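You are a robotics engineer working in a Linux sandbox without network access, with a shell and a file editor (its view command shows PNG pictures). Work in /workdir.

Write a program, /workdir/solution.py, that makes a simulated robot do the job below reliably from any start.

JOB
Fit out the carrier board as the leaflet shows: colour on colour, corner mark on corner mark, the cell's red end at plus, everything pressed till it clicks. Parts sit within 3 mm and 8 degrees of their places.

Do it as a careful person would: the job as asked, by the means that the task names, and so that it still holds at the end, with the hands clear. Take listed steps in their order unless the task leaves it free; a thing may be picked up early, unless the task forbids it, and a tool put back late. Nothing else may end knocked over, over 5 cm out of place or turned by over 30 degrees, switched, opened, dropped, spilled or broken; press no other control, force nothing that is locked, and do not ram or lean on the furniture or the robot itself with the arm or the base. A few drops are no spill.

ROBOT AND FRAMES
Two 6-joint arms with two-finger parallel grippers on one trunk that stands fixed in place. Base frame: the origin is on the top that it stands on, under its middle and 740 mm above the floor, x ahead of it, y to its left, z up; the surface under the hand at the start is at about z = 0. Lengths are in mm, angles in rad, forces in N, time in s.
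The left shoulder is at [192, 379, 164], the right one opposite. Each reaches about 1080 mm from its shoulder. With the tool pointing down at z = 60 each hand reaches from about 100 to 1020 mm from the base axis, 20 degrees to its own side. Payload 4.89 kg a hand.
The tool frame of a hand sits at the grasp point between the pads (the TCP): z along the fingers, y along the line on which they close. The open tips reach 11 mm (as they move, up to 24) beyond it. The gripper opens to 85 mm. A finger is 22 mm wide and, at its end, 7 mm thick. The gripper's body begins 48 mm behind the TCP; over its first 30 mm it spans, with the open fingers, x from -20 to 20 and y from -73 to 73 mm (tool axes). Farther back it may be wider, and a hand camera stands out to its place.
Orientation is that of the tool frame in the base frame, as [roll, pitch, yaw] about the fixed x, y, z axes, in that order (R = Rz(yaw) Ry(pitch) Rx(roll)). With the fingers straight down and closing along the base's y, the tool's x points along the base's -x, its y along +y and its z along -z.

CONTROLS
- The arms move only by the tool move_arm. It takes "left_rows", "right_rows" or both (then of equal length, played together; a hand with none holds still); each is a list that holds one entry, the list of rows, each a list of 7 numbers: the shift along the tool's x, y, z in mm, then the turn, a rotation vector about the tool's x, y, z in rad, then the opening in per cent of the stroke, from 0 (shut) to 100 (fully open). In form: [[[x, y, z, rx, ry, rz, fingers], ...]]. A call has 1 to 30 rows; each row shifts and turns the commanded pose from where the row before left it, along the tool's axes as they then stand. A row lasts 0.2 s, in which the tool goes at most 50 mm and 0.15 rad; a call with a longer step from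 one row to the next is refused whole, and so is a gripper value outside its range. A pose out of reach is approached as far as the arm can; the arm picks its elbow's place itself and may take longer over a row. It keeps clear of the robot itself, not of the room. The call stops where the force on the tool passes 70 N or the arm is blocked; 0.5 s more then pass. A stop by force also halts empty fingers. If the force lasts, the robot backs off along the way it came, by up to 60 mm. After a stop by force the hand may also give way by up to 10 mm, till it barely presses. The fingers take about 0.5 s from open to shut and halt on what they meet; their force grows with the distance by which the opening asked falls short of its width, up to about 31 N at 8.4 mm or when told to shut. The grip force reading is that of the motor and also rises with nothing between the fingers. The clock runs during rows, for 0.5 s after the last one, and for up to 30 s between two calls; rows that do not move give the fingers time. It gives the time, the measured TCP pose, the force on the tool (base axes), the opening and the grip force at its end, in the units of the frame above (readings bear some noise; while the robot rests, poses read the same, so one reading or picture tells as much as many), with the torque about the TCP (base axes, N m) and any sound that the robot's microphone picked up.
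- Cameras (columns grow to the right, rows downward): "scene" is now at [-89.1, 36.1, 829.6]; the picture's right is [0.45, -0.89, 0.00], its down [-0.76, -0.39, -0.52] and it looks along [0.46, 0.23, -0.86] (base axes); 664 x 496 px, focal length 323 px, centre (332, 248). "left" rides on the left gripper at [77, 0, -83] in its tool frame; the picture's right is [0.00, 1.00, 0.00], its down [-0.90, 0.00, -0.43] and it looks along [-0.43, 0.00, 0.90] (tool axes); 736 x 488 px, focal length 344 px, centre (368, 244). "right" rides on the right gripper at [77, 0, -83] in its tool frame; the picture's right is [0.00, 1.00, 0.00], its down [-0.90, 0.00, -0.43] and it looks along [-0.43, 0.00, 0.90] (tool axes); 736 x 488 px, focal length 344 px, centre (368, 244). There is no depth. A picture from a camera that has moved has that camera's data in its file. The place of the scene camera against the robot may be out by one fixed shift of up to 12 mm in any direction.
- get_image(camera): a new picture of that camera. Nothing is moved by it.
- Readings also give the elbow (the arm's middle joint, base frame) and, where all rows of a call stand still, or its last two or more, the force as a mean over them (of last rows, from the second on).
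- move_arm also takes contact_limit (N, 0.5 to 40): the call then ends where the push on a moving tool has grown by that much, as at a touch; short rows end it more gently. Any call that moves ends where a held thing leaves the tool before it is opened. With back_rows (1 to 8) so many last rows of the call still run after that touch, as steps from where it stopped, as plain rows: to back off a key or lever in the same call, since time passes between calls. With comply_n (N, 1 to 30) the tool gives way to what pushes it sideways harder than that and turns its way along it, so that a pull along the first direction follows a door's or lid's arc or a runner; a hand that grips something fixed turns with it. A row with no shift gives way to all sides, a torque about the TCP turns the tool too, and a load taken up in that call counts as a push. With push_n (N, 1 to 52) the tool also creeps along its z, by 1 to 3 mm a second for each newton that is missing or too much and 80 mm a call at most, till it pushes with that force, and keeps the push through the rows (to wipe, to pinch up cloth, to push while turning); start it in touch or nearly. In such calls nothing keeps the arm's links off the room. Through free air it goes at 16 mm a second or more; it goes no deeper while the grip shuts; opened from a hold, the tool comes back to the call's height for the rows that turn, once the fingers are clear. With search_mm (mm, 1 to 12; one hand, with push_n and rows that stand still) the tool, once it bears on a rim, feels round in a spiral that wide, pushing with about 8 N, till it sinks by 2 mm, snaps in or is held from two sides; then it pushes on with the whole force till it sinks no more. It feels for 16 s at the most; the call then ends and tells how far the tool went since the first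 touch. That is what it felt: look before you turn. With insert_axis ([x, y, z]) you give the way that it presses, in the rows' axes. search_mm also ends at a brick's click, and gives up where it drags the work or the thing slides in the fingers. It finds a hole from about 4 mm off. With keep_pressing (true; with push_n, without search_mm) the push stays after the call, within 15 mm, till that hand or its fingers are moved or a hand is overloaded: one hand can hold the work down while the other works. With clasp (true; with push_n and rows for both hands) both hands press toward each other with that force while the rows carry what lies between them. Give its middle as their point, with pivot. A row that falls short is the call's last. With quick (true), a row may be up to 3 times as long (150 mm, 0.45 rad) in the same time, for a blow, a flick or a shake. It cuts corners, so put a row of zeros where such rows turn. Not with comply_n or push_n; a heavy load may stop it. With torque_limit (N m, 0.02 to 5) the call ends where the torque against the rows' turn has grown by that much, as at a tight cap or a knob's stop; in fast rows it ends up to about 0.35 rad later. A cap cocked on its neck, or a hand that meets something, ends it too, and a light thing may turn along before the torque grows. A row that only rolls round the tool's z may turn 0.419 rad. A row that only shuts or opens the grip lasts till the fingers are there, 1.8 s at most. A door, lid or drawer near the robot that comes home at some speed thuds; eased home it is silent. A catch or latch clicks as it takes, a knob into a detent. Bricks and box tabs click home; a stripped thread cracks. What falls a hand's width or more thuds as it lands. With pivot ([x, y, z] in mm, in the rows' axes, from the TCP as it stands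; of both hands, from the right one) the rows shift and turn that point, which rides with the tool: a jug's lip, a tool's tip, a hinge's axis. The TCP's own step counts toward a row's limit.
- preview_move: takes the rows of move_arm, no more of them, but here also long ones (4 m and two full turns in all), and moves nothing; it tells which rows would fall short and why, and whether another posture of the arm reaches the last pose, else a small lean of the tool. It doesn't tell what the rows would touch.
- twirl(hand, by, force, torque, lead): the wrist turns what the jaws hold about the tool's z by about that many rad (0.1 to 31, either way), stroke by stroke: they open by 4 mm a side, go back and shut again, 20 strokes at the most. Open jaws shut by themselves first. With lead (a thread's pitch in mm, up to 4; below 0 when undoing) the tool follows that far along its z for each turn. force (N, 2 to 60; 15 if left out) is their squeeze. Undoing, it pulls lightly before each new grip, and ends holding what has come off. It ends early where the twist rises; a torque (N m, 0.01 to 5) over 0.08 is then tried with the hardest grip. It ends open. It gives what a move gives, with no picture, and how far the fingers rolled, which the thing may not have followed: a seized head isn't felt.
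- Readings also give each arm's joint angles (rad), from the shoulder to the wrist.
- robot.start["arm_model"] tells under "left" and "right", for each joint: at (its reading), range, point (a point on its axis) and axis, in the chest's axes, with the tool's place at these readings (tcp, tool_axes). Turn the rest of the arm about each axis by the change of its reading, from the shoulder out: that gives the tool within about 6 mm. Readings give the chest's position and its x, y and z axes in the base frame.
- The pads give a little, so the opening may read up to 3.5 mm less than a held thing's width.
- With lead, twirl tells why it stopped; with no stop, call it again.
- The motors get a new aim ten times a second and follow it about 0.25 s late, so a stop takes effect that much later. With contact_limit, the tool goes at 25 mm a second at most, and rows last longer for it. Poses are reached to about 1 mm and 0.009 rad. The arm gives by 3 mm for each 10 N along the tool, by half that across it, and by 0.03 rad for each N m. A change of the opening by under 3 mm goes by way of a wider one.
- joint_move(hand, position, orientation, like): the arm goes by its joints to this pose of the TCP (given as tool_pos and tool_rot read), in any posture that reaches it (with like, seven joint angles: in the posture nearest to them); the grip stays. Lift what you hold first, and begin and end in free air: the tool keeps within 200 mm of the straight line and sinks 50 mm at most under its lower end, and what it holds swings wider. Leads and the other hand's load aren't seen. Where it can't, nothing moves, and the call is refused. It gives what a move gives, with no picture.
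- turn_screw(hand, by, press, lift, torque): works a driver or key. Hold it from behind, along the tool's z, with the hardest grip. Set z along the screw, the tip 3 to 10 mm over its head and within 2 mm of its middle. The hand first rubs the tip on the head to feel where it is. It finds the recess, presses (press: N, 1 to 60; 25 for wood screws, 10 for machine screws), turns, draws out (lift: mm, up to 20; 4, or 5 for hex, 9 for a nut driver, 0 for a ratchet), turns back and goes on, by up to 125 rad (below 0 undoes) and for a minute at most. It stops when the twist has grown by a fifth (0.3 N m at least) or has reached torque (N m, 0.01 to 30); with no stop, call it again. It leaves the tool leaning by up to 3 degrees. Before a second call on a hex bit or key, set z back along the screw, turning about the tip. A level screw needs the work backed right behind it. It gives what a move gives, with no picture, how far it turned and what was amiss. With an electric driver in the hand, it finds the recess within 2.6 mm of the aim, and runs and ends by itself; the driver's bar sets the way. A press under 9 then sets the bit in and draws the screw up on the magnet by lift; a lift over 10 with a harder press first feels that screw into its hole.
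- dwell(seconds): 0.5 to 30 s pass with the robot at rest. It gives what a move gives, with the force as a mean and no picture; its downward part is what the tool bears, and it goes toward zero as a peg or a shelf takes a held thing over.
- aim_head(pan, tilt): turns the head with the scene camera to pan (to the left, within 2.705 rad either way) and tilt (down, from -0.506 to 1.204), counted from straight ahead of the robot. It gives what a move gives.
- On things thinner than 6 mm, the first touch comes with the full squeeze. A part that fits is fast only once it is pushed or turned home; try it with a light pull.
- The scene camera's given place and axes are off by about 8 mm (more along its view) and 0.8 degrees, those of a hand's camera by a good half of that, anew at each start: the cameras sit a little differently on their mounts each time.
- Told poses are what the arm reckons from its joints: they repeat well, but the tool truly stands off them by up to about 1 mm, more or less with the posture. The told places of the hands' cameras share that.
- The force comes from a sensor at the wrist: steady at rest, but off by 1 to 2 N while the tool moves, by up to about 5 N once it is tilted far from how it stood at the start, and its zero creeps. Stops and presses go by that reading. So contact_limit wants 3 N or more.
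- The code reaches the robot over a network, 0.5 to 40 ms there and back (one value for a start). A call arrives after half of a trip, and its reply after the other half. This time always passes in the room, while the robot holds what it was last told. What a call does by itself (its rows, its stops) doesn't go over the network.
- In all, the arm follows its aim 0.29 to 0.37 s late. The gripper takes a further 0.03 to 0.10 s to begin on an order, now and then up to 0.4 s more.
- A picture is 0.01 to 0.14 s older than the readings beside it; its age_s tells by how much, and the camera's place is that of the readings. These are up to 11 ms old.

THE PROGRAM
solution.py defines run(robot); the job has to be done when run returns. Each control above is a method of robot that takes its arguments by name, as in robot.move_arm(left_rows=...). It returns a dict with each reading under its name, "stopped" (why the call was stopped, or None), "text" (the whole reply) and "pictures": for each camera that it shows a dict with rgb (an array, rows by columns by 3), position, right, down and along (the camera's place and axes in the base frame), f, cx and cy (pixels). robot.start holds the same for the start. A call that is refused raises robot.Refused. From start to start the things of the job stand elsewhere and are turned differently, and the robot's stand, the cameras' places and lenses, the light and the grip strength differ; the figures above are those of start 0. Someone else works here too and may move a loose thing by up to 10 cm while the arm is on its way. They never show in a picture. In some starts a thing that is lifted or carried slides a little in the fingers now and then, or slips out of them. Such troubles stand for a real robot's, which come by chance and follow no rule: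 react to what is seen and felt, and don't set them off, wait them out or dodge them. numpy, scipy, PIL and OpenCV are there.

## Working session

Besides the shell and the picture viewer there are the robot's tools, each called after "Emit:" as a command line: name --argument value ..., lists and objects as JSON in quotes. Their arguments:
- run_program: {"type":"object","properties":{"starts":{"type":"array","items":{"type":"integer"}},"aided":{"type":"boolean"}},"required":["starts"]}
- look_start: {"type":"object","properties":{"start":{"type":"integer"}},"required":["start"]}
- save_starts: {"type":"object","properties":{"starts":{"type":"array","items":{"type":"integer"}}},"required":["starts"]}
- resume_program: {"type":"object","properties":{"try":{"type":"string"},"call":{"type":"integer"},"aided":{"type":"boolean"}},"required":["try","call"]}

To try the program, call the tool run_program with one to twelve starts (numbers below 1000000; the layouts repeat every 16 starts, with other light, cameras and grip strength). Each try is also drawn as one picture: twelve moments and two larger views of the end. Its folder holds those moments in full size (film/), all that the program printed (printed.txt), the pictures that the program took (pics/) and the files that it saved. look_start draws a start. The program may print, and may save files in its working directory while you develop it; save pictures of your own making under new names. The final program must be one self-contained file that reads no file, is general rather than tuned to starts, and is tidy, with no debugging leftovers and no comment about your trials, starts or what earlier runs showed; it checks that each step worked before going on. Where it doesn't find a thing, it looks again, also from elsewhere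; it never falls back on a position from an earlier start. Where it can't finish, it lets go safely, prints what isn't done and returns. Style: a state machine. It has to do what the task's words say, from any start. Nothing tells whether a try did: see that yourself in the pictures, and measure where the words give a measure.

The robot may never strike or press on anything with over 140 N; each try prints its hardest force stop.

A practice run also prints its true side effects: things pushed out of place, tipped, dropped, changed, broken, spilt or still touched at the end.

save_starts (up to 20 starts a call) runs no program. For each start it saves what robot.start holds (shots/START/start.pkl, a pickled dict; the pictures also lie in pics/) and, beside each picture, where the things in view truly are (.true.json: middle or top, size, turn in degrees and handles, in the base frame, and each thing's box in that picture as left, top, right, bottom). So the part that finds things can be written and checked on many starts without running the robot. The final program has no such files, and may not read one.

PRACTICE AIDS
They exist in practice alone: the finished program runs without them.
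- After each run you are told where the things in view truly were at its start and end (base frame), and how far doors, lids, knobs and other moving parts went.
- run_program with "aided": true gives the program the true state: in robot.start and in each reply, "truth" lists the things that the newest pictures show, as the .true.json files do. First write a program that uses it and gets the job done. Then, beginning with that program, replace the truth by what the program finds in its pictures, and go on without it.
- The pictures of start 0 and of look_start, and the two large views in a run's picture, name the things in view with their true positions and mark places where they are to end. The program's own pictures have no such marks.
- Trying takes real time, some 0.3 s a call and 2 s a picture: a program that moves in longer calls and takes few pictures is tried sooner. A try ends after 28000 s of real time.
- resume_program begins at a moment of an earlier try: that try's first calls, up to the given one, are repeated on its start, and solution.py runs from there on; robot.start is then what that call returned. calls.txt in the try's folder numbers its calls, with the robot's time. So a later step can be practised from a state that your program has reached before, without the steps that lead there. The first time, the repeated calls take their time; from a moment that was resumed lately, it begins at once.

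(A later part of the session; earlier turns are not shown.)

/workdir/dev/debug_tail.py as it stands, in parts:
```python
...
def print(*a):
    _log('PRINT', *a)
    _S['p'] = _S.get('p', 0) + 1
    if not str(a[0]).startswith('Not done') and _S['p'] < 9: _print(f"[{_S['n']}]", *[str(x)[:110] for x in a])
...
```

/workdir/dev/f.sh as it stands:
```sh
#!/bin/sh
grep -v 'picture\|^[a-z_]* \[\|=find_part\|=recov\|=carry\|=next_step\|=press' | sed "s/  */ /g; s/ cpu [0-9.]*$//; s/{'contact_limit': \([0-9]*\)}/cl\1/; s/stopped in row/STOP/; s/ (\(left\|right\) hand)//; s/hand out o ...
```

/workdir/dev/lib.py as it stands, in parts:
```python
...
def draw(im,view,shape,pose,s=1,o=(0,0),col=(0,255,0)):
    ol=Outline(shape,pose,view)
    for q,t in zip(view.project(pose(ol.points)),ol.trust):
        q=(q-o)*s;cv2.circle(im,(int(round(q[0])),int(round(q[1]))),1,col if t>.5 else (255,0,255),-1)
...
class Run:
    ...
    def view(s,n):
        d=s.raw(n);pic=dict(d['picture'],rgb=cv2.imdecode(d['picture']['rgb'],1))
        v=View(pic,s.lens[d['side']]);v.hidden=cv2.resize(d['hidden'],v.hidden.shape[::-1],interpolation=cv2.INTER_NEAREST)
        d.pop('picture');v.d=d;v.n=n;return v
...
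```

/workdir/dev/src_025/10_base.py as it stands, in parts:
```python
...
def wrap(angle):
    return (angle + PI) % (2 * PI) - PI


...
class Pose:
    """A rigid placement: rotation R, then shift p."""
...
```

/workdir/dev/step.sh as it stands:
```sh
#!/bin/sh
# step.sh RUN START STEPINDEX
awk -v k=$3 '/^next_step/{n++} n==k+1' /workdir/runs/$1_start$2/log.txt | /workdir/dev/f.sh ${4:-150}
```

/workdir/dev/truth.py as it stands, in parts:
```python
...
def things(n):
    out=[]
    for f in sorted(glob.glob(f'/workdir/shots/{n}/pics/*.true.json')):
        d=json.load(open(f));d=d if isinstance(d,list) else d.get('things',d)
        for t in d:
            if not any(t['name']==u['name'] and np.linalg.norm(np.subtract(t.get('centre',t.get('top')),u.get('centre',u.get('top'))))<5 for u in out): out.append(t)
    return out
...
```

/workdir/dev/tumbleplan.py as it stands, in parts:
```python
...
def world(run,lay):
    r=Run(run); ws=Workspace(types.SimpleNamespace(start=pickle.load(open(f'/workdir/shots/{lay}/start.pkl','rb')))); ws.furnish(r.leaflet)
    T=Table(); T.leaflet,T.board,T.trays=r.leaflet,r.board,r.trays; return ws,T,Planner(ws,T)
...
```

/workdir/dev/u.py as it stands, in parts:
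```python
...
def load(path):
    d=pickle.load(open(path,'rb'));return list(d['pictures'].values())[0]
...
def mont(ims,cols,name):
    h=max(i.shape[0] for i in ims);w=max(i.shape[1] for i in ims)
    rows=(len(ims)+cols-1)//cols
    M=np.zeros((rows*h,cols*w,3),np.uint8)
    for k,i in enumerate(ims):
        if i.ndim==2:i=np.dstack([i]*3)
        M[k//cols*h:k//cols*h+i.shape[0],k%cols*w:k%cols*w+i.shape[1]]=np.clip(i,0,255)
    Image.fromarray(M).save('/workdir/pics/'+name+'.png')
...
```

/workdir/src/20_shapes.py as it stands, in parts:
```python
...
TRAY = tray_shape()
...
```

```bash
cd /workdir/dev; ./step.sh 028 54 12 | grep -v '^ [0-9]* [lr] n[0-9]* \[[^S]*$' | head -90 | cut -c1-170
```

```text
 =inspect knob:0.73<[ 529.3 -254.9 0. ] y-7.2 t0.0> ERR [0.3 0.1 0. ] yaw 0.0 tt 0
 =choose_grasp
PRINT choose_grasp: the fingers cannot get at the knob
 =inspect knob:0.71<[ 529.2 -255. -0.1] y-3.1 t0.0> ERR [ 0.2 -0. -0.1] yaw 0.0 tt 0
 =choose_grasp
PRINT choose_grasp: the fingers cannot get at the knob
 =inspect knob:0.74<[ 529.3 -255.1 -0.4] y-4.1 t0.0> ERR [ 0.3 -0.1 -0.4] yaw 0.0 tt 0
 =choose_grasp
PRINT choose_grasp: the fingers cannot get at the knob
 =inspect knob:0.52<[ 447. -269.9 0.5] y89.5 t99.9> ERR [-74.2 -14.9 -10.7] yaw 0.0 tt 0
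 =find_bore kept
 =choose_grasp
PRINT choose_grasp: the fingers cannot get at the knob
 =inspect knob:0.13<[ 363.4 -388. 2.1] y2.8 t80.3> ERR [-165.3 -140.8 -6.6] yaw 0.0 tt 0
 =inspect knob:0.32<[ 491.4 -203.6 9. ] y91.2 t84.4> ERR [-29.6 51.4 0.2] yaw 0.0 tt 0
 =inspect knob:0.44<[ 463.2 -279.8 4.8] y-87.9 t81.4> ERR [-73.7 -25.1 -3.8] yaw 0.0 tt 0
 =find_bore kept
 =choose_grasp left ROUND cost 18.1 w16 open 20.8 lean -105 [ 0. -2. 1.] <[ 380.7 -240.6 13.4] y-90.0 t90.0>
 =pick score=0.32 short=0.66 within=6.41 <[ 463.1 -279.1 4.9] y-59.9 t81.4> ERR [-73.8 -24.2 -3.9] yaw 0.0 tt 0
PRINT pick: the fingers closed to 11.1 mm on a part of 16 mm
 =inspect knob:0.68<[ 462.6 -279.7 -2.5] y-89.4 t101.3> ERR [-74.2 -24.7 -14.1] yaw 0.0 tt 0
 =find_bore flipped
 =choose_grasp
PRINT choose_grasp: the fingers cannot get at the knob
 =inspect knob:0.75<[ 529.3 -255. -0.2] y2.1 t0.0> ERR [ 0.3 0. -0.2] yaw 0.0 tt 0
 =choose_grasp
PRINT choose_grasp: the fingers cannot get at the knob
 =inspect knob:0.28<[ 581.6 -271.3 -0.7] y-1.6 t65.3> ERR [52.9 -9.1 -8.7] yaw 0.0 tt 0
 =inspect knob:0.45<[ 446.7 -272.2 1.2] y91.2 t102.4> ERR [-74.5 -17.1 -10.6] yaw 0.0 tt 0
 =find_bore kept
 =choose_grasp
PRINT choose_grasp: the fingers cannot get at the knob
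 =inspect knob:0.20<[ 368.2 -138.5 22.7] y2.4 t98.1> ERR [ -47.5 -140.4 -13.1] yaw 0.0 tt 0
 =inspect knob:0.14<[ 417. -154.7 11.9] y-1.1 t83.2> ERR [ 1.1 -140.7 -21.9] yaw 0.0 tt 0
 =inspect knob:0.19<[ 440.1 -109.8 25.4] y7.3 t80.7> ERR [ 25. -111.7 -8.3] yaw 0.0 tt 0
 =inspect knob:0.15<[ 404.3 -137.5 7.3] y5.5 t61.1> ERR [ -12.5 -124.6 -25.4] yaw 0.0 tt 0
 =inspect knob:0.27<[ 491.6 -203.5 12.9] y26.4 t65.6> ERR [-30.1 50.8 4.9] yaw 0.0 tt 0
 =inspect knob:0.18<[ 499.7 -377.1 8.1] y-11.1 t90.0> ERR [ -30.8 -129.9 -0.8] yaw 0.0 tt 0
 =inspect knob:0.20<[ 444.1 -127.9 26.8] y-175.5 t87.6> ERR [ 27.4 -114. -7. ] yaw 0.0 tt 0
 =inspect knob:0.30<[ 315.9 -149. 7.9] y1.2 t68.6> ERR [-100.1 -135.5 -25.3] yaw 0.0 tt 0
 =inspect knob:0.23<[ 331.4 -148.8 5. ] y7.7 t70.0> ERR [ -85.9 -135.4 -28.3] yaw 0.0 tt 0
 =inspect knob:0.29<[ 290.2 -151.3 2.8] y-1.1 t76.3> ERR [-125.8 -137.5 -30.7] yaw 0.0 tt 0
 =inspect knob:0.35<[367.6 -81. 26. ] y7.2 t90.0> ERR [-47.4 -82.9 -7.9] yaw 0.0 tt 0
 =inspect knob:0.30<[ 324. -147.4 6.7] y-1.1 t58.0> ERR [ -92.2 -134.6 -25.7] yaw 0.0 tt 0
 =inspect knob:0.16<[ 241.2 -371. 8. ] y16.5 t48.3> ERR [-285.5 -121.5 1.4] yaw 0.0 tt 0
 =inspect knob:0.16<[ 217.8 -372.1 12.9] y93.1 t90.0> ERR [-303.2 -116.7 4. ] yaw 0.0 tt 0
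 =inspect knob:0.02<[-132.2 38.9 3.3] y85.6 t79.5> ERR [-556. 45.4 -30.4] yaw 0.0 tt 0
 =inspect knob:0.03<[248.4 744.1 3. ] y-15.7 t30.2> ERR [-168.6 746.2 -26.4] yaw 0.0 tt 0
 =inspect knob:0.13<[737.6 626.8 -2.1] y0.7 t79.9> ERR [321.6 624.9 -35.8] yaw 0.0 tt 0
 =inspect knob:0.20<[217.5 272. 5.4] y91.4 t94.4> ERR [-190.5 278.2 -29.5] yaw 0.0 tt 0
 =inspect knob:0.35<[367.7 -87.6 22.6] y-70.3 t87.2> ERR [-40.4 -80.7 -11.2] yaw 0.0 tt 0
 =inspect knob:0.16<[ 229.1 -304.3 13.2] y-89.5 t90.0> ERR [-178.9 -298.2 -20.7] yaw 0.0 tt 0
 =inspect knob:0.20<[ 257.4 -136.9 6.6] y0.5 t97.2> ERR [-158.5 -138.8 -29. ] yaw 0.0 tt 0
 =inspect knob:0.22<[682.3 150.4 10.9] y-4.3 t69.6> ERR [266.2 148.9 -22.4] yaw 0.0 tt 0
 =inspect knob:0.26<[ 286. -133.8 9.3] y0.4 t90.0> ERR [-129.9 -135.8 -24.6] yaw 0.0 tt 0
 =inspect knob:0.26<[ 511.8 -195.6 1.3] y90.5 t94.6> ERR [-25.2 59.4 -8.7] yaw 0.0 tt 0
 =inspect knob:0.28<[565.9 133.9 4.4] y88.9 t84.1> ERR [157.8 139.6 -29.4] yaw 0.0 tt 0
 =inspect knob:0.18<[ 511.4 -378.9 6.8] y92.8 t89.7> ERR [ 87.4 -373.3 -27. ] yaw 0.0 tt 0
 =inspect knob:0.23<[ 361.9 -113.1 32. ] y-1.9 t68.2> ERR [ -54.4 -114.5 -1.2] yaw 0.0 tt 0
 =inspect knob:0.22<[350.1 -80.6 28.7] y-117.8 t111.8> ERR [-58.5 -73.8 -10.1] yaw 0.0 tt 0
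 =inspect knob:0.16<[ 426.2 -150.3 2.5] y-6.9 t90.6> ERR [-103.7 96.8 -6.4] yaw 0.0 tt 0
 =inspect knob:0.04<[ -96.2 -832.5 10.4] y-178.1 t71.3> ERR [-519.8 -826.5 -23. ] yaw 0.0 tt 0
 =inspect knob:0.11<[ 473.5 -400.8 7.5] y-90.2 t90.0> ERR [ 65.5 -394.8 -26.4] yaw 0.0 tt 0
 =inspect knob:0.15<[ 494.7 -171.2 11.1] y173.0 t90.0> ERR [-33.4 91.7 2.2] yaw 0.0 tt 0
 =inspect knob:0.17<[500.7 220.1 9.7] y4.1 t44.1> ERR [ 83.6 231.6 -21.4] yaw 0.0 tt 0
 =inspect knob:0.20<[504. 440.7 -5.5] y-4.8 t10.8> ERR [ 86.5 446.9 -32.1] yaw 0.0 tt 0
 =inspect knob:0.24<[541.7 -95.3 8.2] y2.1 t67.6> ERR [133.1 -89.5 -24.9] yaw 0.0 tt 0
 =inspect knob:0.17<[ 523.6 -344. 6.7] y-89.4 t100.3> ERR [-13.3 -89. -4.6] yaw 0.0 tt 0
 =inspect knob:0.08<[ 311.8 1087.6 9.3] y89.6 t90.0> ERR [-112.2 1093.6 -24.6] yaw 0.0 tt 0
 =inspect knob:0.23<[ 395.9 -147.6 18.7] y-10.1 t110.9> ERR [ -20.1 -134.1 -19.9] yaw 0.0 tt 0
 =inspect knob:0.40<[585.6 81.1 7.7] y155.6 t108.5> ERR [162. 87.2 -30.4] yaw 0.0 tt 0
 =inspect knob:0.16<[ 740.2 -274.3 0.4] y-9.4 t12.6> ERR [ 322.5 -268. -26.5] yaw 0.0 tt 0
 =inspect knob:0.34<[348.1 133.6 37.8] y-156.2 t147.4> ERR [-63.6 139.3 -5. ] yaw 0.0 tt 0
 =inspect knob:0.16<[ 419.7 -133.7 11.6] y179.9 t83.9> ERR [ 3.7 -135.6 -22.2] yaw 0.0 tt 0
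 =inspect knob:0.21<[240.4 221.9 7.4] y-136.9 t36.4> ERR [-170.9 228.6 -22.8] yaw 0.0 tt 0
 =inspect knob:0.32<[331.3 -39. 28.6] y-171.1 t55.2> ERR [-91.2 -34. -3.6] yaw 0.0 tt 0
 =inspect knob:0.15<[491.6 230.4 12.4] y-176.6 t90.0> ERR [ 76. 228.4 -21.5] yaw 0.0 tt 0
 =inspect knob:0.22<[232.8 364.1 10.9] y-89.6 t83.2> ERR [-191.2 370.1 -22.9] yaw 0.0 tt 0
 =inspect knob:0.19<[279.2 -55.8 12.3] y2.8 t79.5> ERR [-137.1 -42. -21.4] yaw 0.0 tt 0
 =inspect knob:0.22<[259.5 143.7 7.5] y-173.2 t90.0> ERR [-157.5 157.7 -26.4] yaw 0.0 tt 0
 =inspect knob:0.20<[340.7 197.3 5.3] y-179.4 t96.0> ERR [-75.4 211.2 -30.1] yaw 0.0 tt 0
 =inspect knob:0.66<[ 447.9 -262.4 -6.8] y-24.4 t74.1> ERR [-73.5 -7.4 -15.2] yaw 0.0 tt 0
 =find_bore kept
 =choose_grasp
PRINT choose_grasp: the fingers cannot get at the knob
 =inspect knob:0.20<[ 365.7 -139.9 12.3] y3.2 t77.7> ERR [ -50.8 -126.1 -21.3] yaw 0.0 tt 0
 =inspect knob:0.30<[ 570.7 -269.6 17.3] y22.1 t103.3> ERR [ 44.6 -21.8 5.3] yaw 0.0 tt 0
 =inspect knob:0.13<[ 398.1 -410.1 8.7] y177.9 t90.0> ERR [ -17.6 -396.1 -25.2] yaw 0.0 tt 0
 =inspect knob:0.14<[ 515.4 -352.5 12.5] y142.7 t79.5> ERR [ 91.5 -346.4 -21.2] yaw 0.0 tt 0
 =inspect knob:0.13<[ 295.9 -404.1 3.5] y-3.2 t93.1> ERR [-119.7 -390.1 -31.1] yaw 0.0 tt 0
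```

```bash
cd /workdir/dev; awk -v k=12 '/^next_step/{n++} n==k+1' ../runs/028_start54/log.txt | grep '=inspect\|picture' | head -9 | cut -c1-400; cat dropview.py | head -40; cat lib.py | head -60
```

```text
   985 picture right
   988 picture right
 =inspect knob:0.73<[ 529.3 -254.9    0. ] y-7.2 t0.0> ERR [0.3 0.1 0. ] yaw 0.0 tt 0  near ['buzzer:0.21', 'knob:0.27', 'knob:0.22', 'cell:0.23'] cpu 1.2
   992 picture right
   995 picture right
 =inspect knob:0.71<[ 529.2 -255.    -0.1] y-3.1 t0.0> ERR [ 0.2 -0.  -0.1] yaw 0.0 tt 0  near ['buzzer:0.21', 'knob:0.27', 'knob:0.22', 'cell:0.23'] cpu 1.2
   999 picture right
   1002 picture right
 =inspect knob:0.74<[ 529.3 -255.1   -0.4] y-4.1 t0.0> ERR [ 0.3 -0.1 -0.4] yaw 0.0 tt 0  near ['buzzer:0.21', 'knob:0.27', 'knob:0.22', 'cell:0.23', 'knob:0.20'] cpu 1.2
from lib import *
import re
# args: run:step:k ... shows the k-th inspect pair of that step, cropped round the found pose
ims=[]
for a in sys.argv[2:]:
    nm,step,k=a.split(':'); r=Run(sys.argv[1]+'_start'+nm)
    L=open(r.dir+'/log.txt').read().split('\n'); res=[]; s=-1; last=None
    for l in L:
        if l.startswith('next_step'): s+=1
        if ' picture ' in l: last=int(l.split()[0])
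        if l.startswith(' =inspect') and s==int(step): res.append((last,l))
    n,l=res[int(k)]; v=r.view(n); kind=STEPS[int(step)][0]
    p=np.array(re.search(r'<\[(.*?)\]',l).group(1).split(),float)
    ts=[t for t in v.d['truth'] if kind_of(t) is kind]
    print(a,n,re.sub(' +',' ',l)[10:70],[(t['centre'],t['tilt']) for t in ts])
    im=crop(v,kind.shape,Pose(np.eye(3),p),300,50/kind.shape.radius,False); cv2.putText(im,a,(4,16),0,.5,(255,255,0),1); ims.append(im)
mont(ims,5,'a')
import glob,pickle,sys,time
for f in sorted(glob.glob('/workdir/src/[0-9]*.py')): exec(compile(open(f).read(),f,'exec'),globals())
from u import mont
def draw(im,view,shape,pose,s=1,o=(0,0),col=(0,255,0)):
    ol=Outline(shape,pose,view)
    for q,t in zip(view.project(pose(ol.points)),ol.trust):
        q=(q-o)*s;cv2.circle(im,(int(round(q[0])),int(round(q[1]))),1,col if t>.5 else (255,0,255),-1)
def crop(view,shape,pose,n=330,k=1.4,dots=True):
    c=pose(shape.centre);uv=view.project(c);r=shape.radius*k*view.f/view.camera.local(c)[2];s=n/2/r;o=uv-r
    im=cv2.warpAffine(view.rgb,np.array([[s,0,-s*o[0]],[0,s,-s*o[1]]]),(n,n),flags=cv2.INTER_CUBIC)
    if dots:draw(im,view,shape,pose,s,o)
    return im
KINDS=list(dict.fromkeys(k for k,_,_ in STEPS))
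NAMES={'blue disp':'display','black pro':'processor','teal radi':'radio','red pulse':'pulse sensor','purple mo':'motion sensor','grey buzz':'buzzer','orange vi':'motor','yellow cl':'clock','white cha':'charger','green ter':'terminal block','knurled s':'knob','green but':'green cap','blue butt':'blue cap','yellow bu':'yellow cap','red butto':'red cap','blue lith':'cell'}
def kind_of(t):
    n=NAMES.get(t['name'][:9]);return next((k for k in KINDS if k.name==n),None)
import os
class Run:
    def __init__(s,name):
        s.dir=sorted(glob.glob(f'/workdir/runs/{name}*'))[0]
        w=pickle.load(open(s.dir+'/world.pkl','rb')) if os.path.exists(s.dir+'/world.pkl') else dict(lens={},leaflet=None,board=None,trays=[])
        s.lens={k:Lens() for k in ('left','right','scene')}
        for k,(R,p,b) in w['lens'].items(): s.lens[k]=Lens(Pose(R,p),b)
        P=lambda q:q and Pose(*q)
        s.leaflet,s.board,s.trays=P(w['leaflet']),P(w['board']),[P(t) for t in w['trays']]
        s.ids=sorted(int(f[-8:-4]) for f in glob.glob(s.dir+'/v*.pkl'))
    def raw(s,n): return pickle.load(open(f'{s.dir}/v{n:04d}.pkl','rb'))
    def view(s,n):
        d=s.raw(n);pic=dict(d['picture'],rgb=cv2.imdecode(d['picture']['rgb'],1))
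        v=View(pic,s.lens[d['side']]);v.hidden=cv2.resize(d['hidden'],v.hidden.shape[::-1],interpolation=cv2.INTER_NEAREST)
        d.pop('picture');v.d=d;v.n=n;return v
    def views(s,*states): return [v for v in map(s.view,s.ids) if v.d['state'] in states]
def true_pose(t):
    k=kind_of(t);p=Pose.flat(0,0,0,np.radians(t['yaw']))
    return Pose(p.R,np.append((np.array(t['centre'])-p(k.shape.centre))[:2],t['foot_top_z'][0]))
```

```bash
cd /workdir/dev; cat > k54.py <<'E'
from lib import *
r=Run('028_start54')
print([ (t.p.round(1),np.degrees(t.yaw).round(1)) for t in r.trays])
ims=[]
for n in (985,988):
    v=r.view(n); im=v.rgb.copy()
    for t in r.trays: draw(im,v,TRAY,t)
    ims.append(im)
    print([(t['name'][:14],t['centre'],t['yaw']) for t in v.d['truth']])
mont(ims,2,'a')
E
python k54.py
```

```text
[(array([370.6, 330.9,  -0.5]), np.float64(90.1)), (array([ 370.9, -270.3,   -0.5]), np.float64(-90.0))]
[('green carrier ', [352.0, 21.0, 18.0], 95.0), ('teal radio mod', [309.0, -89.0, 25.0], 95.0), ('black processo', [307.0, -35.0, 25.0], 95.0), ('blue display m', [299.0, 29.0, 25.0], 94.0), ('purple motion ', [295.0, 86.0, 24.0], 95.0), ('red pulse sens', [291.0, 132.0, 25.0], 95.0), ('white charging', [366.0, -84.0, 25.0], 95.0), ('yellow clock m', [356.0, 51.0, 25.0], 95.0), ('orange vibrati', [352.0, 95.0, 25.0], 94.0), ('grey buzzer mo', [349.0, 137.0, 28.0], 95.0), ('green terminal', [420.0, -50.0, 29.0], -85.0), ('knurled silver', [529.0, -255.0, 8.0], -173.0), ('knurled silver', [416.0, -6.0, 33.0], 146.0), ('red button cap', [517.0, -97.0, 5.0], 147.0), ('blue button ca', [362.0, -318.0, 9.0], 115.0), ('blue lithium c', [465.0, -197.0, 11.0], 169.0)]
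[('green carrier ', [352.0, 21.0, 18.0], 95.0), ('teal radio mod', [309.0, -89.0, 25.0], 95.0), ('black processo', [307.0, -35.0, 25.0], 95.0), ('blue display m', [299.0, 29.0, 25.0], 94.0), ('purple motion ', [295.0, 86.0, 24.0], 95.0), ('red pulse sens', [291.0, 132.0, 25.0], 95.0), ('white charging', [366.0, -84.0, 25.0], 95.0), ('yellow clock m', [356.0, 51.0, 25.0], 95.0), ('orange vibrati', [352.0, 95.0, 25.0], 94.0), ('grey buzzer mo', [349.0, 137.0, 28.0], 95.0), ('green terminal', [420.0, -50.0, 29.0], -85.0), ('knurled silver', [529.0, -255.0, 8.0], -173.0), ('knurled silver', [416.0, -6.0, 33.0], 146.0), ('red button cap', [517.0, -97.0, 5.0], 147.0), ('yellow button ', [243.0, -320.0, 9.0], 115.0), ('blue lithium c', [465.0, -197.0, 11.0], 169.0)]
```

View /workdir/pics/a.png

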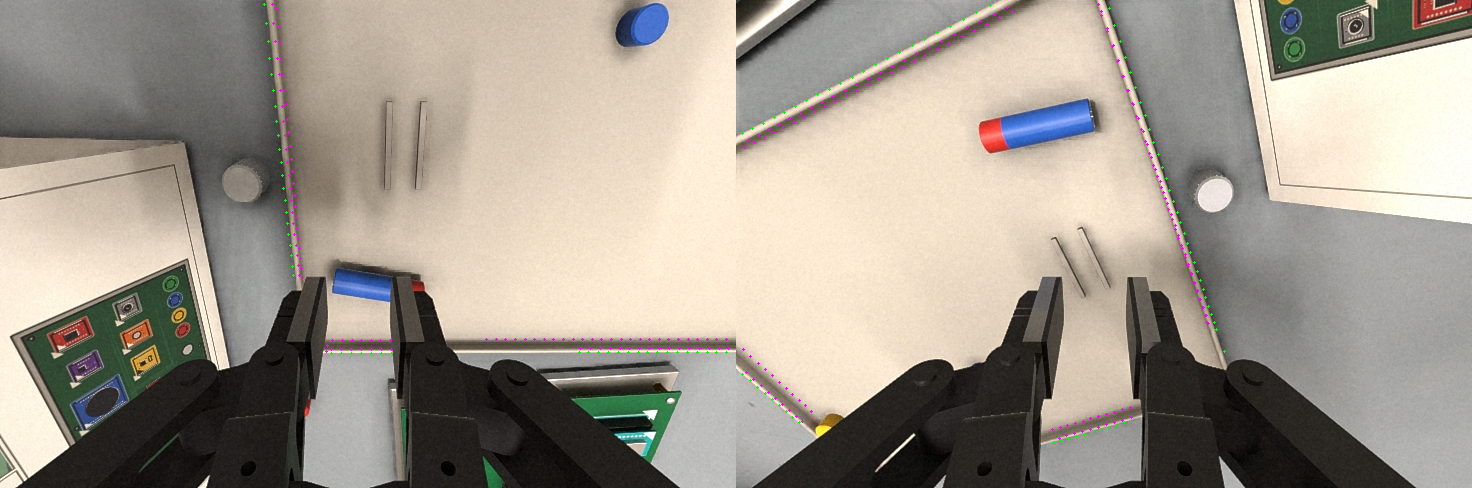

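```bash
cd /workdir/dev; grep -A32 '=map_table' ../runs/028_start54/log.txt | cut -c1-130 | head -24; cat tumbleplan.py | head -50; grep -n "EASEL\|WALLS\|^TRAY\|^LEAFLET" ../src/20_shapes.py; cat hook_drop.py
```

```text
 =map_table <[638.7 -76.7  -0.5] y-98.2 t0.0> <[370.6 330.9  -0.5] y90.1 t0.0> <[ 370.9 -270.3   -0.5] y-90.0 t0.0> 
      green cap:0.80<[ 185.6 -219.2   -0. ] y0.7 t2.0> 
      knob:0.79<[ 528.9 -255.5    0.1] y-2.7 t1.7> 
      knob:0.78<[ 356.9 -364.1    3.8] y2.9 t0.3> 
      charger:0.76<[291.3 489.6  -0.4] y-118.2 t0.5> 
      yellow cap:0.73<[ 244.2 -318.4    3.9] y-16.0 t0.4> 
      processor:0.71<[411.4 251.2   4.1] y-102.4 t1.5> 
      display:0.69<[217.8 473.3  -0.6] y-40.3 t1.3> 
      blue cap:0.69<[ 362.1 -318.     3.9] y4.6 t0.5> 
      motor:0.67<[213.1 281.9  -0. ] y-164.9 t0.7> 
      buzzer:0.64<[507.6 120.3  -0.1] y4.2 t2.0> 
      motion sensor:0.64<[331.6 251.    3.8] y55.0 t1.8> 
      cell:0.60<[ 464.4 -198.1    3.9] y169.7 t1.3> 
      radio:0.59<[211.9 212.2  -0.3] y-160.1 t1.2> 
      red cap:0.58<[517.2 -98.   -0.1] y-3.0 t0.2> 
      clock:0.52<[419.2 428.4   3.9] y37.3 t0.8> 
      terminal block:0.50<[ 321.7 -323.8    3.9] y-98.7 t3.5> 
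      yellow cap:0.49<[419.9 436.6   4. ] y9.6 t0.1> 
      knob:0.48<[420.4 249.    4. ] y1.7 t1.7> 
      terminal block:0.47<[ 385.5 -206.     4. ] y-38.5 t1.5> 
      charger:0.36<[419.3 249.3   3.4] y-10.1 t2.9> 
      knob:0.34<[283.6 494.6  -0.1] y2.8 t2.9> 
      buzzer:0.32<[397.8 249.3   3.9] y2.2 t2.3> 
      green cap:0.31<[ 384.6 -200.3    4. ] y-5.1 t0.7> 
from lib import *
import types
from scipy.spatial import ConvexHull
def stable(k):
    P=np.vstack([np.vstack([p.top,p.bottom]) for p in k.shape.prisms if norm(p.top[0]-p.bottom[0])>.2])
    if k.shape.axis is Z: return [np.eye(3),turn(X*PI/2),DOWN]
    if k.shape.axis is X: return [np.eye(3)]
    vol=[(ConvexHull(np.vstack([p.top,p.bottom])).volume,np.vstack([p.top,p.bottom]).mean(0)) for p in k.shape.prisms]; c=sum(v*m for v,m in vol)/sum(v for v,m in vol)
    H=ConvexHull(P); out=[]
    for e in H.equations:
        q=c-(e[:3]@c+e[3])*e[:3]
        if (H.equations[:,:3]@q+H.equations[:,3]).max()<1e-6 and all(e[:3]@n<.9 for n in out): out.append(e[:3])
    return [swing(n,-Z) for n in out]
def world(run,lay):
    r=Run(run); ws=Workspace(types.SimpleNamespace(start=pickle.load(open(f'/workdir/shots/{lay}/start.pkl','rb')))); ws.furnish(r.leaflet)
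    T=Table(); T.leaflet,T.board,T.trays=r.leaflet,r.board,r.trays; return ws,T,Planner(ws,T)
def show(p,k):
    if not p: return 'NONE'
    t=p.pick@p.grasp.hand
    return f"{'D' if p.direct else ''}{np.degrees(p.goal.tilt):.0f}(w{p.grasp.width} a{180-np.degrees(t.tilt):.0f} b{bite(k.shape,p.grasp.hand,finger_reach(p.grasp.width))[2]:.1f})"
if __name__=='__main__':
    ws,T,P=world('026_start201',9)
    for k in KINDS[:12]+KINDS[-1:]:
        step=next(s for s in STEPS if s[0] is k); o=[]
        for R in stable(k):
            if R[2,2]>.99: continue
            R=turn(Z*.7)@R; s=Sighting(k,Pose(R,(380,-160,4-(k.shape.points@R[2]).min())),1); T.sightings=[s]
            t0=time.time(); p=P.direct(s,step,ws.arms[1]) or P.roundabout(s); o.append(f'{np.degrees(s.pose.tilt):.0f}>{show(p,k)} {time.time()-t0:.0f}s')
        print(k.name,*o,sep=' | ',flush=True)
298:TRAY_FLOOR = 4.0
299:TRAY = tray_shape()
300:LEAFLET = leaflet_shape()
301:EASEL = slab([[-96, 0], [97, 0], [41, 268]], -210, 210, 'white').placed(Pose(np.column_stack([Y, Z, X])))
303:WALLS = [box(0, 500, 4000, 1000, 0, 2000, 'white').placed(Pose.flat(0, 165, 0, yaw)) for yaw in (-0.07, 0.07)]

_carry, _done = Job.carry, set()
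def carry(self):
    k = STEPS.index(self.step)
    rng = np.random.default_rng([k, int(abs(sum(self.robot.start['pictures']['scene']['position'])) * 100)])
    if k in _done or not self.plan.direct or rng.random() > 0.6: return _carry(self)
    _done.add(k); arm = self.arm
    arm.slide(self.raised(arm.pose), 8)
    path = next(self.workspace.routes(arm, self.raised(self.table.board @ self.plan.goal @ self.held.inverse), 22), None)
    if not path: return _carry(self)
    path = path[:max(4, int(len(path) * rng.uniform(0.3, 1.15)))]
    if not self.workspace.make_way(arm, path): return _carry(self)
    if path[:-3]: arm.follow(path[:-3])
    arm.opening = self.plan.grasp.width + 4
    arm.follow(path[-3:], rest=2)
    return self.slipped
Job.carry = carry
_pr = print
def print(*a):
    if 'given up' in str(a[0]) or 'not to be' in str(a[0]): _pr(*a)
    else: _log('PRINT', *a)
```

```bash
cd /workdir/dev; cat truth.py | head -20; ls ../runs | tr '\n' ' ' | sed 's/_start/:/g'; python - <<'E'
import json,glob
for s in (6,22,54):
    seen={}
    for f in glob.glob(f'/workdir/shots/{s}/pics/*.true.json')+glob.glob(f'/workdir/shots/{s}/*.true.json'):
        d=json.load(open(f))
        for t in (d if isinstance(d,list) else d.get('things',d)):
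            if any(w in t['name'] for w in ('knurled','leaflet','red but','tray')): seen[(t['name'][:20],tuple(t['centre']))]=t['yaw']
    print(s,seen)
E
```

```text
import json,glob,numpy as np
def things(n):
    out=[]
    for f in sorted(glob.glob(f'/workdir/shots/{n}/pics/*.true.json')):
        d=json.load(open(f));d=d if isinstance(d,list) else d.get('things',d)
        for t in d:
            if not any(t['name']==u['name'] and np.linalg.norm(np.subtract(t.get('centre',t.get('top')),u.get('centre',u.get('top'))))<5 for u in out): out.append(t)
    return out
if __name__=='__main__':
  allp=[]
  for n in range(16):
    T=things(n);
    for t in things(n+16):
        if not any(t['name']==u['name'] and np.linalg.norm(np.subtract(t['centre'],u['centre']))<5 for u in T):T.append(t)
    big=[t for t in T if max(t['size'])>60]
    print(n,[(t['name'][:12],[int(v) for v in t['centre']],int(t['yaw'])) for t in big],len(T)-len(big))
002:1 003:1 004:14 006:14 007:1 007:14 007:2 007:4 007:5 007:6 008:14 009:14 010:1 011:1 012:0 012:14 012:3 013:1 014:1 015:1 015:14 016:14 017:1 017:14 018:1 018:14 019:0 019:2 019:3 019:5 019:6 019:7 020:3 021:10 021:11 021:12 021:13 021:15 021:3 021:4 021:6 021:8 021:9 022:16 022:17 022:18 022:19 022:21 022:23 022:26 022:30 022:35 022:42 024:35 024:48 024:49 024:50 024:52 024:55 024:57 024:60 025:200 025:201 025:202 025:203 026:201 026:203 027:48 027:49 027:50 027:52 027:55 027:57 028:51 028:52 028:53 028:54 028:56 028:58 028:59 028:60 6 {('knurled silver knob', (529.0, -255.0, 8.0)): -173.0, ('knurled silver knob', (357.0, -364.0, 12.0)): 93.0, ('red button cap', (517.0, -97.0, 5.0)): 147.0}
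22 {('knurled silver knob', (529.0, -255.0, 8.0)): -173.0, ('knurled silver knob', (357.0, -364.0, 12.0)): 93.0, ('red button cap', (517.0, -97.0, 5.0)): 147.0}
54 {('knurled silver knob', (529.0, -255.0, 8.0)): -173.0, ('knurled silver knob', (357.0, -364.0, 12.0)): 93.0, ('red button cap', (517.0, -97.0, 5.0)): 147.0, ('test board leaflet', (657.0, -64.0, 133.0)): -91.0}
```

```bash
cd /workdir/dev; cat leafeval.py; python - <<'E'
from lib import *
from truth import things
L={}
for n in list(range(33))+list(range(48,64)):
    for t in things(n):
        if 'leaflet' in t['name']: L[n%16]=(t['centre'],t['yaw'])
print(L)
for d in sorted(glob.glob('/workdir/runs/02[1-9]*')):
    if not os.path.exists(d+'/world.pkl'): continue
    r=Run(os.path.basename(d)); n=int(d.split('start')[1])
    r.dir=d; w=pickle.load(open(d+'/world.pkl','rb')); p=Pose(*w['leaflet'])
    if n%16 in L:
        c,y=L[n%16]; print(os.path.basename(d),(p.p-c)[:2].round(0),round(np.degrees(wrap(p.yaw-np.radians(y))),1),end=' | ')
    else: print(os.path.basename(d),'abs',p.p[:2].round(0),round(np.degrees(p.yaw),1),end=' | ')
E
```

```text
from lib import *
import types,json
out=[]
for n in sorted(int(d) for d in os.listdir('/workdir/shots') if d.isdigit()):
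    if not os.path.exists(f'/workdir/shots/{n}/start.pkl'): continue
    start=pickle.load(open(f'/workdir/shots/{n}/start.pkl','rb'))
    ws=Workspace(types.SimpleNamespace(start=start))
    view = ws.view(start['pictures']['scene'], Lens())
    ground = grid(np.arange(80, 400, 10), np.arange(-600, 600, 10))
    view.lens.balance = neutral_balance(view.sample(view.project(ground))[view.shows(ground)])
    spots = grid(np.arange(0, 1250, 140), np.arange(-1190, 1200, 140)).reshape(-1, 3)
    in_frame = (abs(view.project(spots) - view.middle) < view.middle).all(1)
    spots = spots[in_frame & (abs(norm(spots) - 800) < 500)]
    fits=sorted([best_fit(LEAFLET,[view],[g],SLIDING,(6,4,2)) for g in sweep(LEAFLET, [view], spots, 80, 8, 0.2)],key=lambda f:-f[0])
    score,pose=fits[0]
    second=max([s for s,p in fits if norm(p.p-pose.p)>50],default=0)
    t=[]
    for f in glob.glob(f'/workdir/shots/{n}/pics/*.true.json'):
        j=json.load(open(f)); j=j if isinstance(j,list) else next(v for v in j.values() if isinstance(v,list))
        t+=[x for x in j if 'leaflet' in x['name']]
    e=norm(pose.p[:2]-t[0]['centre'][:2]) if t else -1
    out.append(f'{n}:{score:.2f}/{second:.2f} e{e:.0f}')
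print('  '.join(out))
{5: ([637.0, -116.0, 133.0], -87.0), 7: ([653.0, 34.0, 133.0], -88.0), 10: ([650.0, -13.0, 133.0], -90.0), 11: ([649.0, 42.0, 133.0], -86.0), 12: ([655.0, -70.0, 133.0], -90.0), 15: ([651.0, -65.0, 133.0], -91.0), 1: ([662.0, -64.0, 133.0], -88.0), 2: ([655.0, -122.0, 133.0], -91.0), 9: ([658.0, 116.0, 133.0], -89.0), 13: ([655.0, 30.0, 133.0], -90.0), 14: ([542.0, -42.0, 133.0], -88.0), 4: ([663.0, 9.0, 133.0], -91.0), 6: ([657.0, -64.0, 133.0], -91.0), 8: ([657.0, -5.0, 133.0], -91.0)}
021_start10 [2. 2.] 0.4 | 021_start11 [-1.  1.] -0.2 | 021_start12 [0. 0.] -0.5 | 021_start13 [0. 0.] 0.1 | 021_start15 [2. 0.] 0.2 | 021_start3 abs [658. 530.] -90.2 | 021_start4 [1. 0.] -0.8 | 021_start6 [-0. -1.] -0.7 | 021_start8 [-0. -1.] 0.3 | 021_start9 [-0.  0.] 0.1 | 022_start16 abs [675. 120.] -137.4 | 022_start17 [-2.  2.] -0.2 | 022_start18 [-1.  1.] 0.0 | 022_start19 abs [654. 531.] -89.9 | 022_start21 [-0. -2.] 0.0 | 022_start23 [0. 1.] 0.6 | 022_start26 [ 4. -1.] -0.3 | 022_start30 [-2.  2.] 0.2 | 022_start35 abs [656. 530.] -90.0 | 022_start42 [ 1. -0.] 0.5 | 024_start35 abs [656. 530.] -90.0 | 024_start48 abs [676. 125.] -136.2 | 024_start49 [30. 20.] 2.0 | 024_start50 [ 0. -0.] 0.0 | 024_start52 [-3.  1.] -0.8 | 024_start55 [-1.  1.] 0.4 | 024_start57 [0. 1.] -0.1 | 024_start60 [-0.  1.] 0.1 | 026_start201 [ 0. -0.] -0.1 | 026_start203 [0. 1.] -0.3 | 027_start48 abs [677. 125.] -136.1 | 027_start49 [30. 20.] 2.0 | 027_start50 [-1.  0.] 0.1 | 027_start52 [ 2. -2.] -2.4 | 027_start55 [-0.  1.] 0.6 | 027_start57 [-0. -0.] 0.0 | 028_start51 abs [658. 530.] -90.0 | 028_start52 [ 2. -2.] -2.4 | 028_start53 [ 1. -0.] 0.4 | 028_start54 [-18. -13.] -7.2 | 028_start56 [15.  7.] 1.0 | 028_start58 [-0.  1.] 0.1 | 028_start59 [ 0. -1.] -0.1 | 028_start60 [2. 1.]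 -0.2 | 
```

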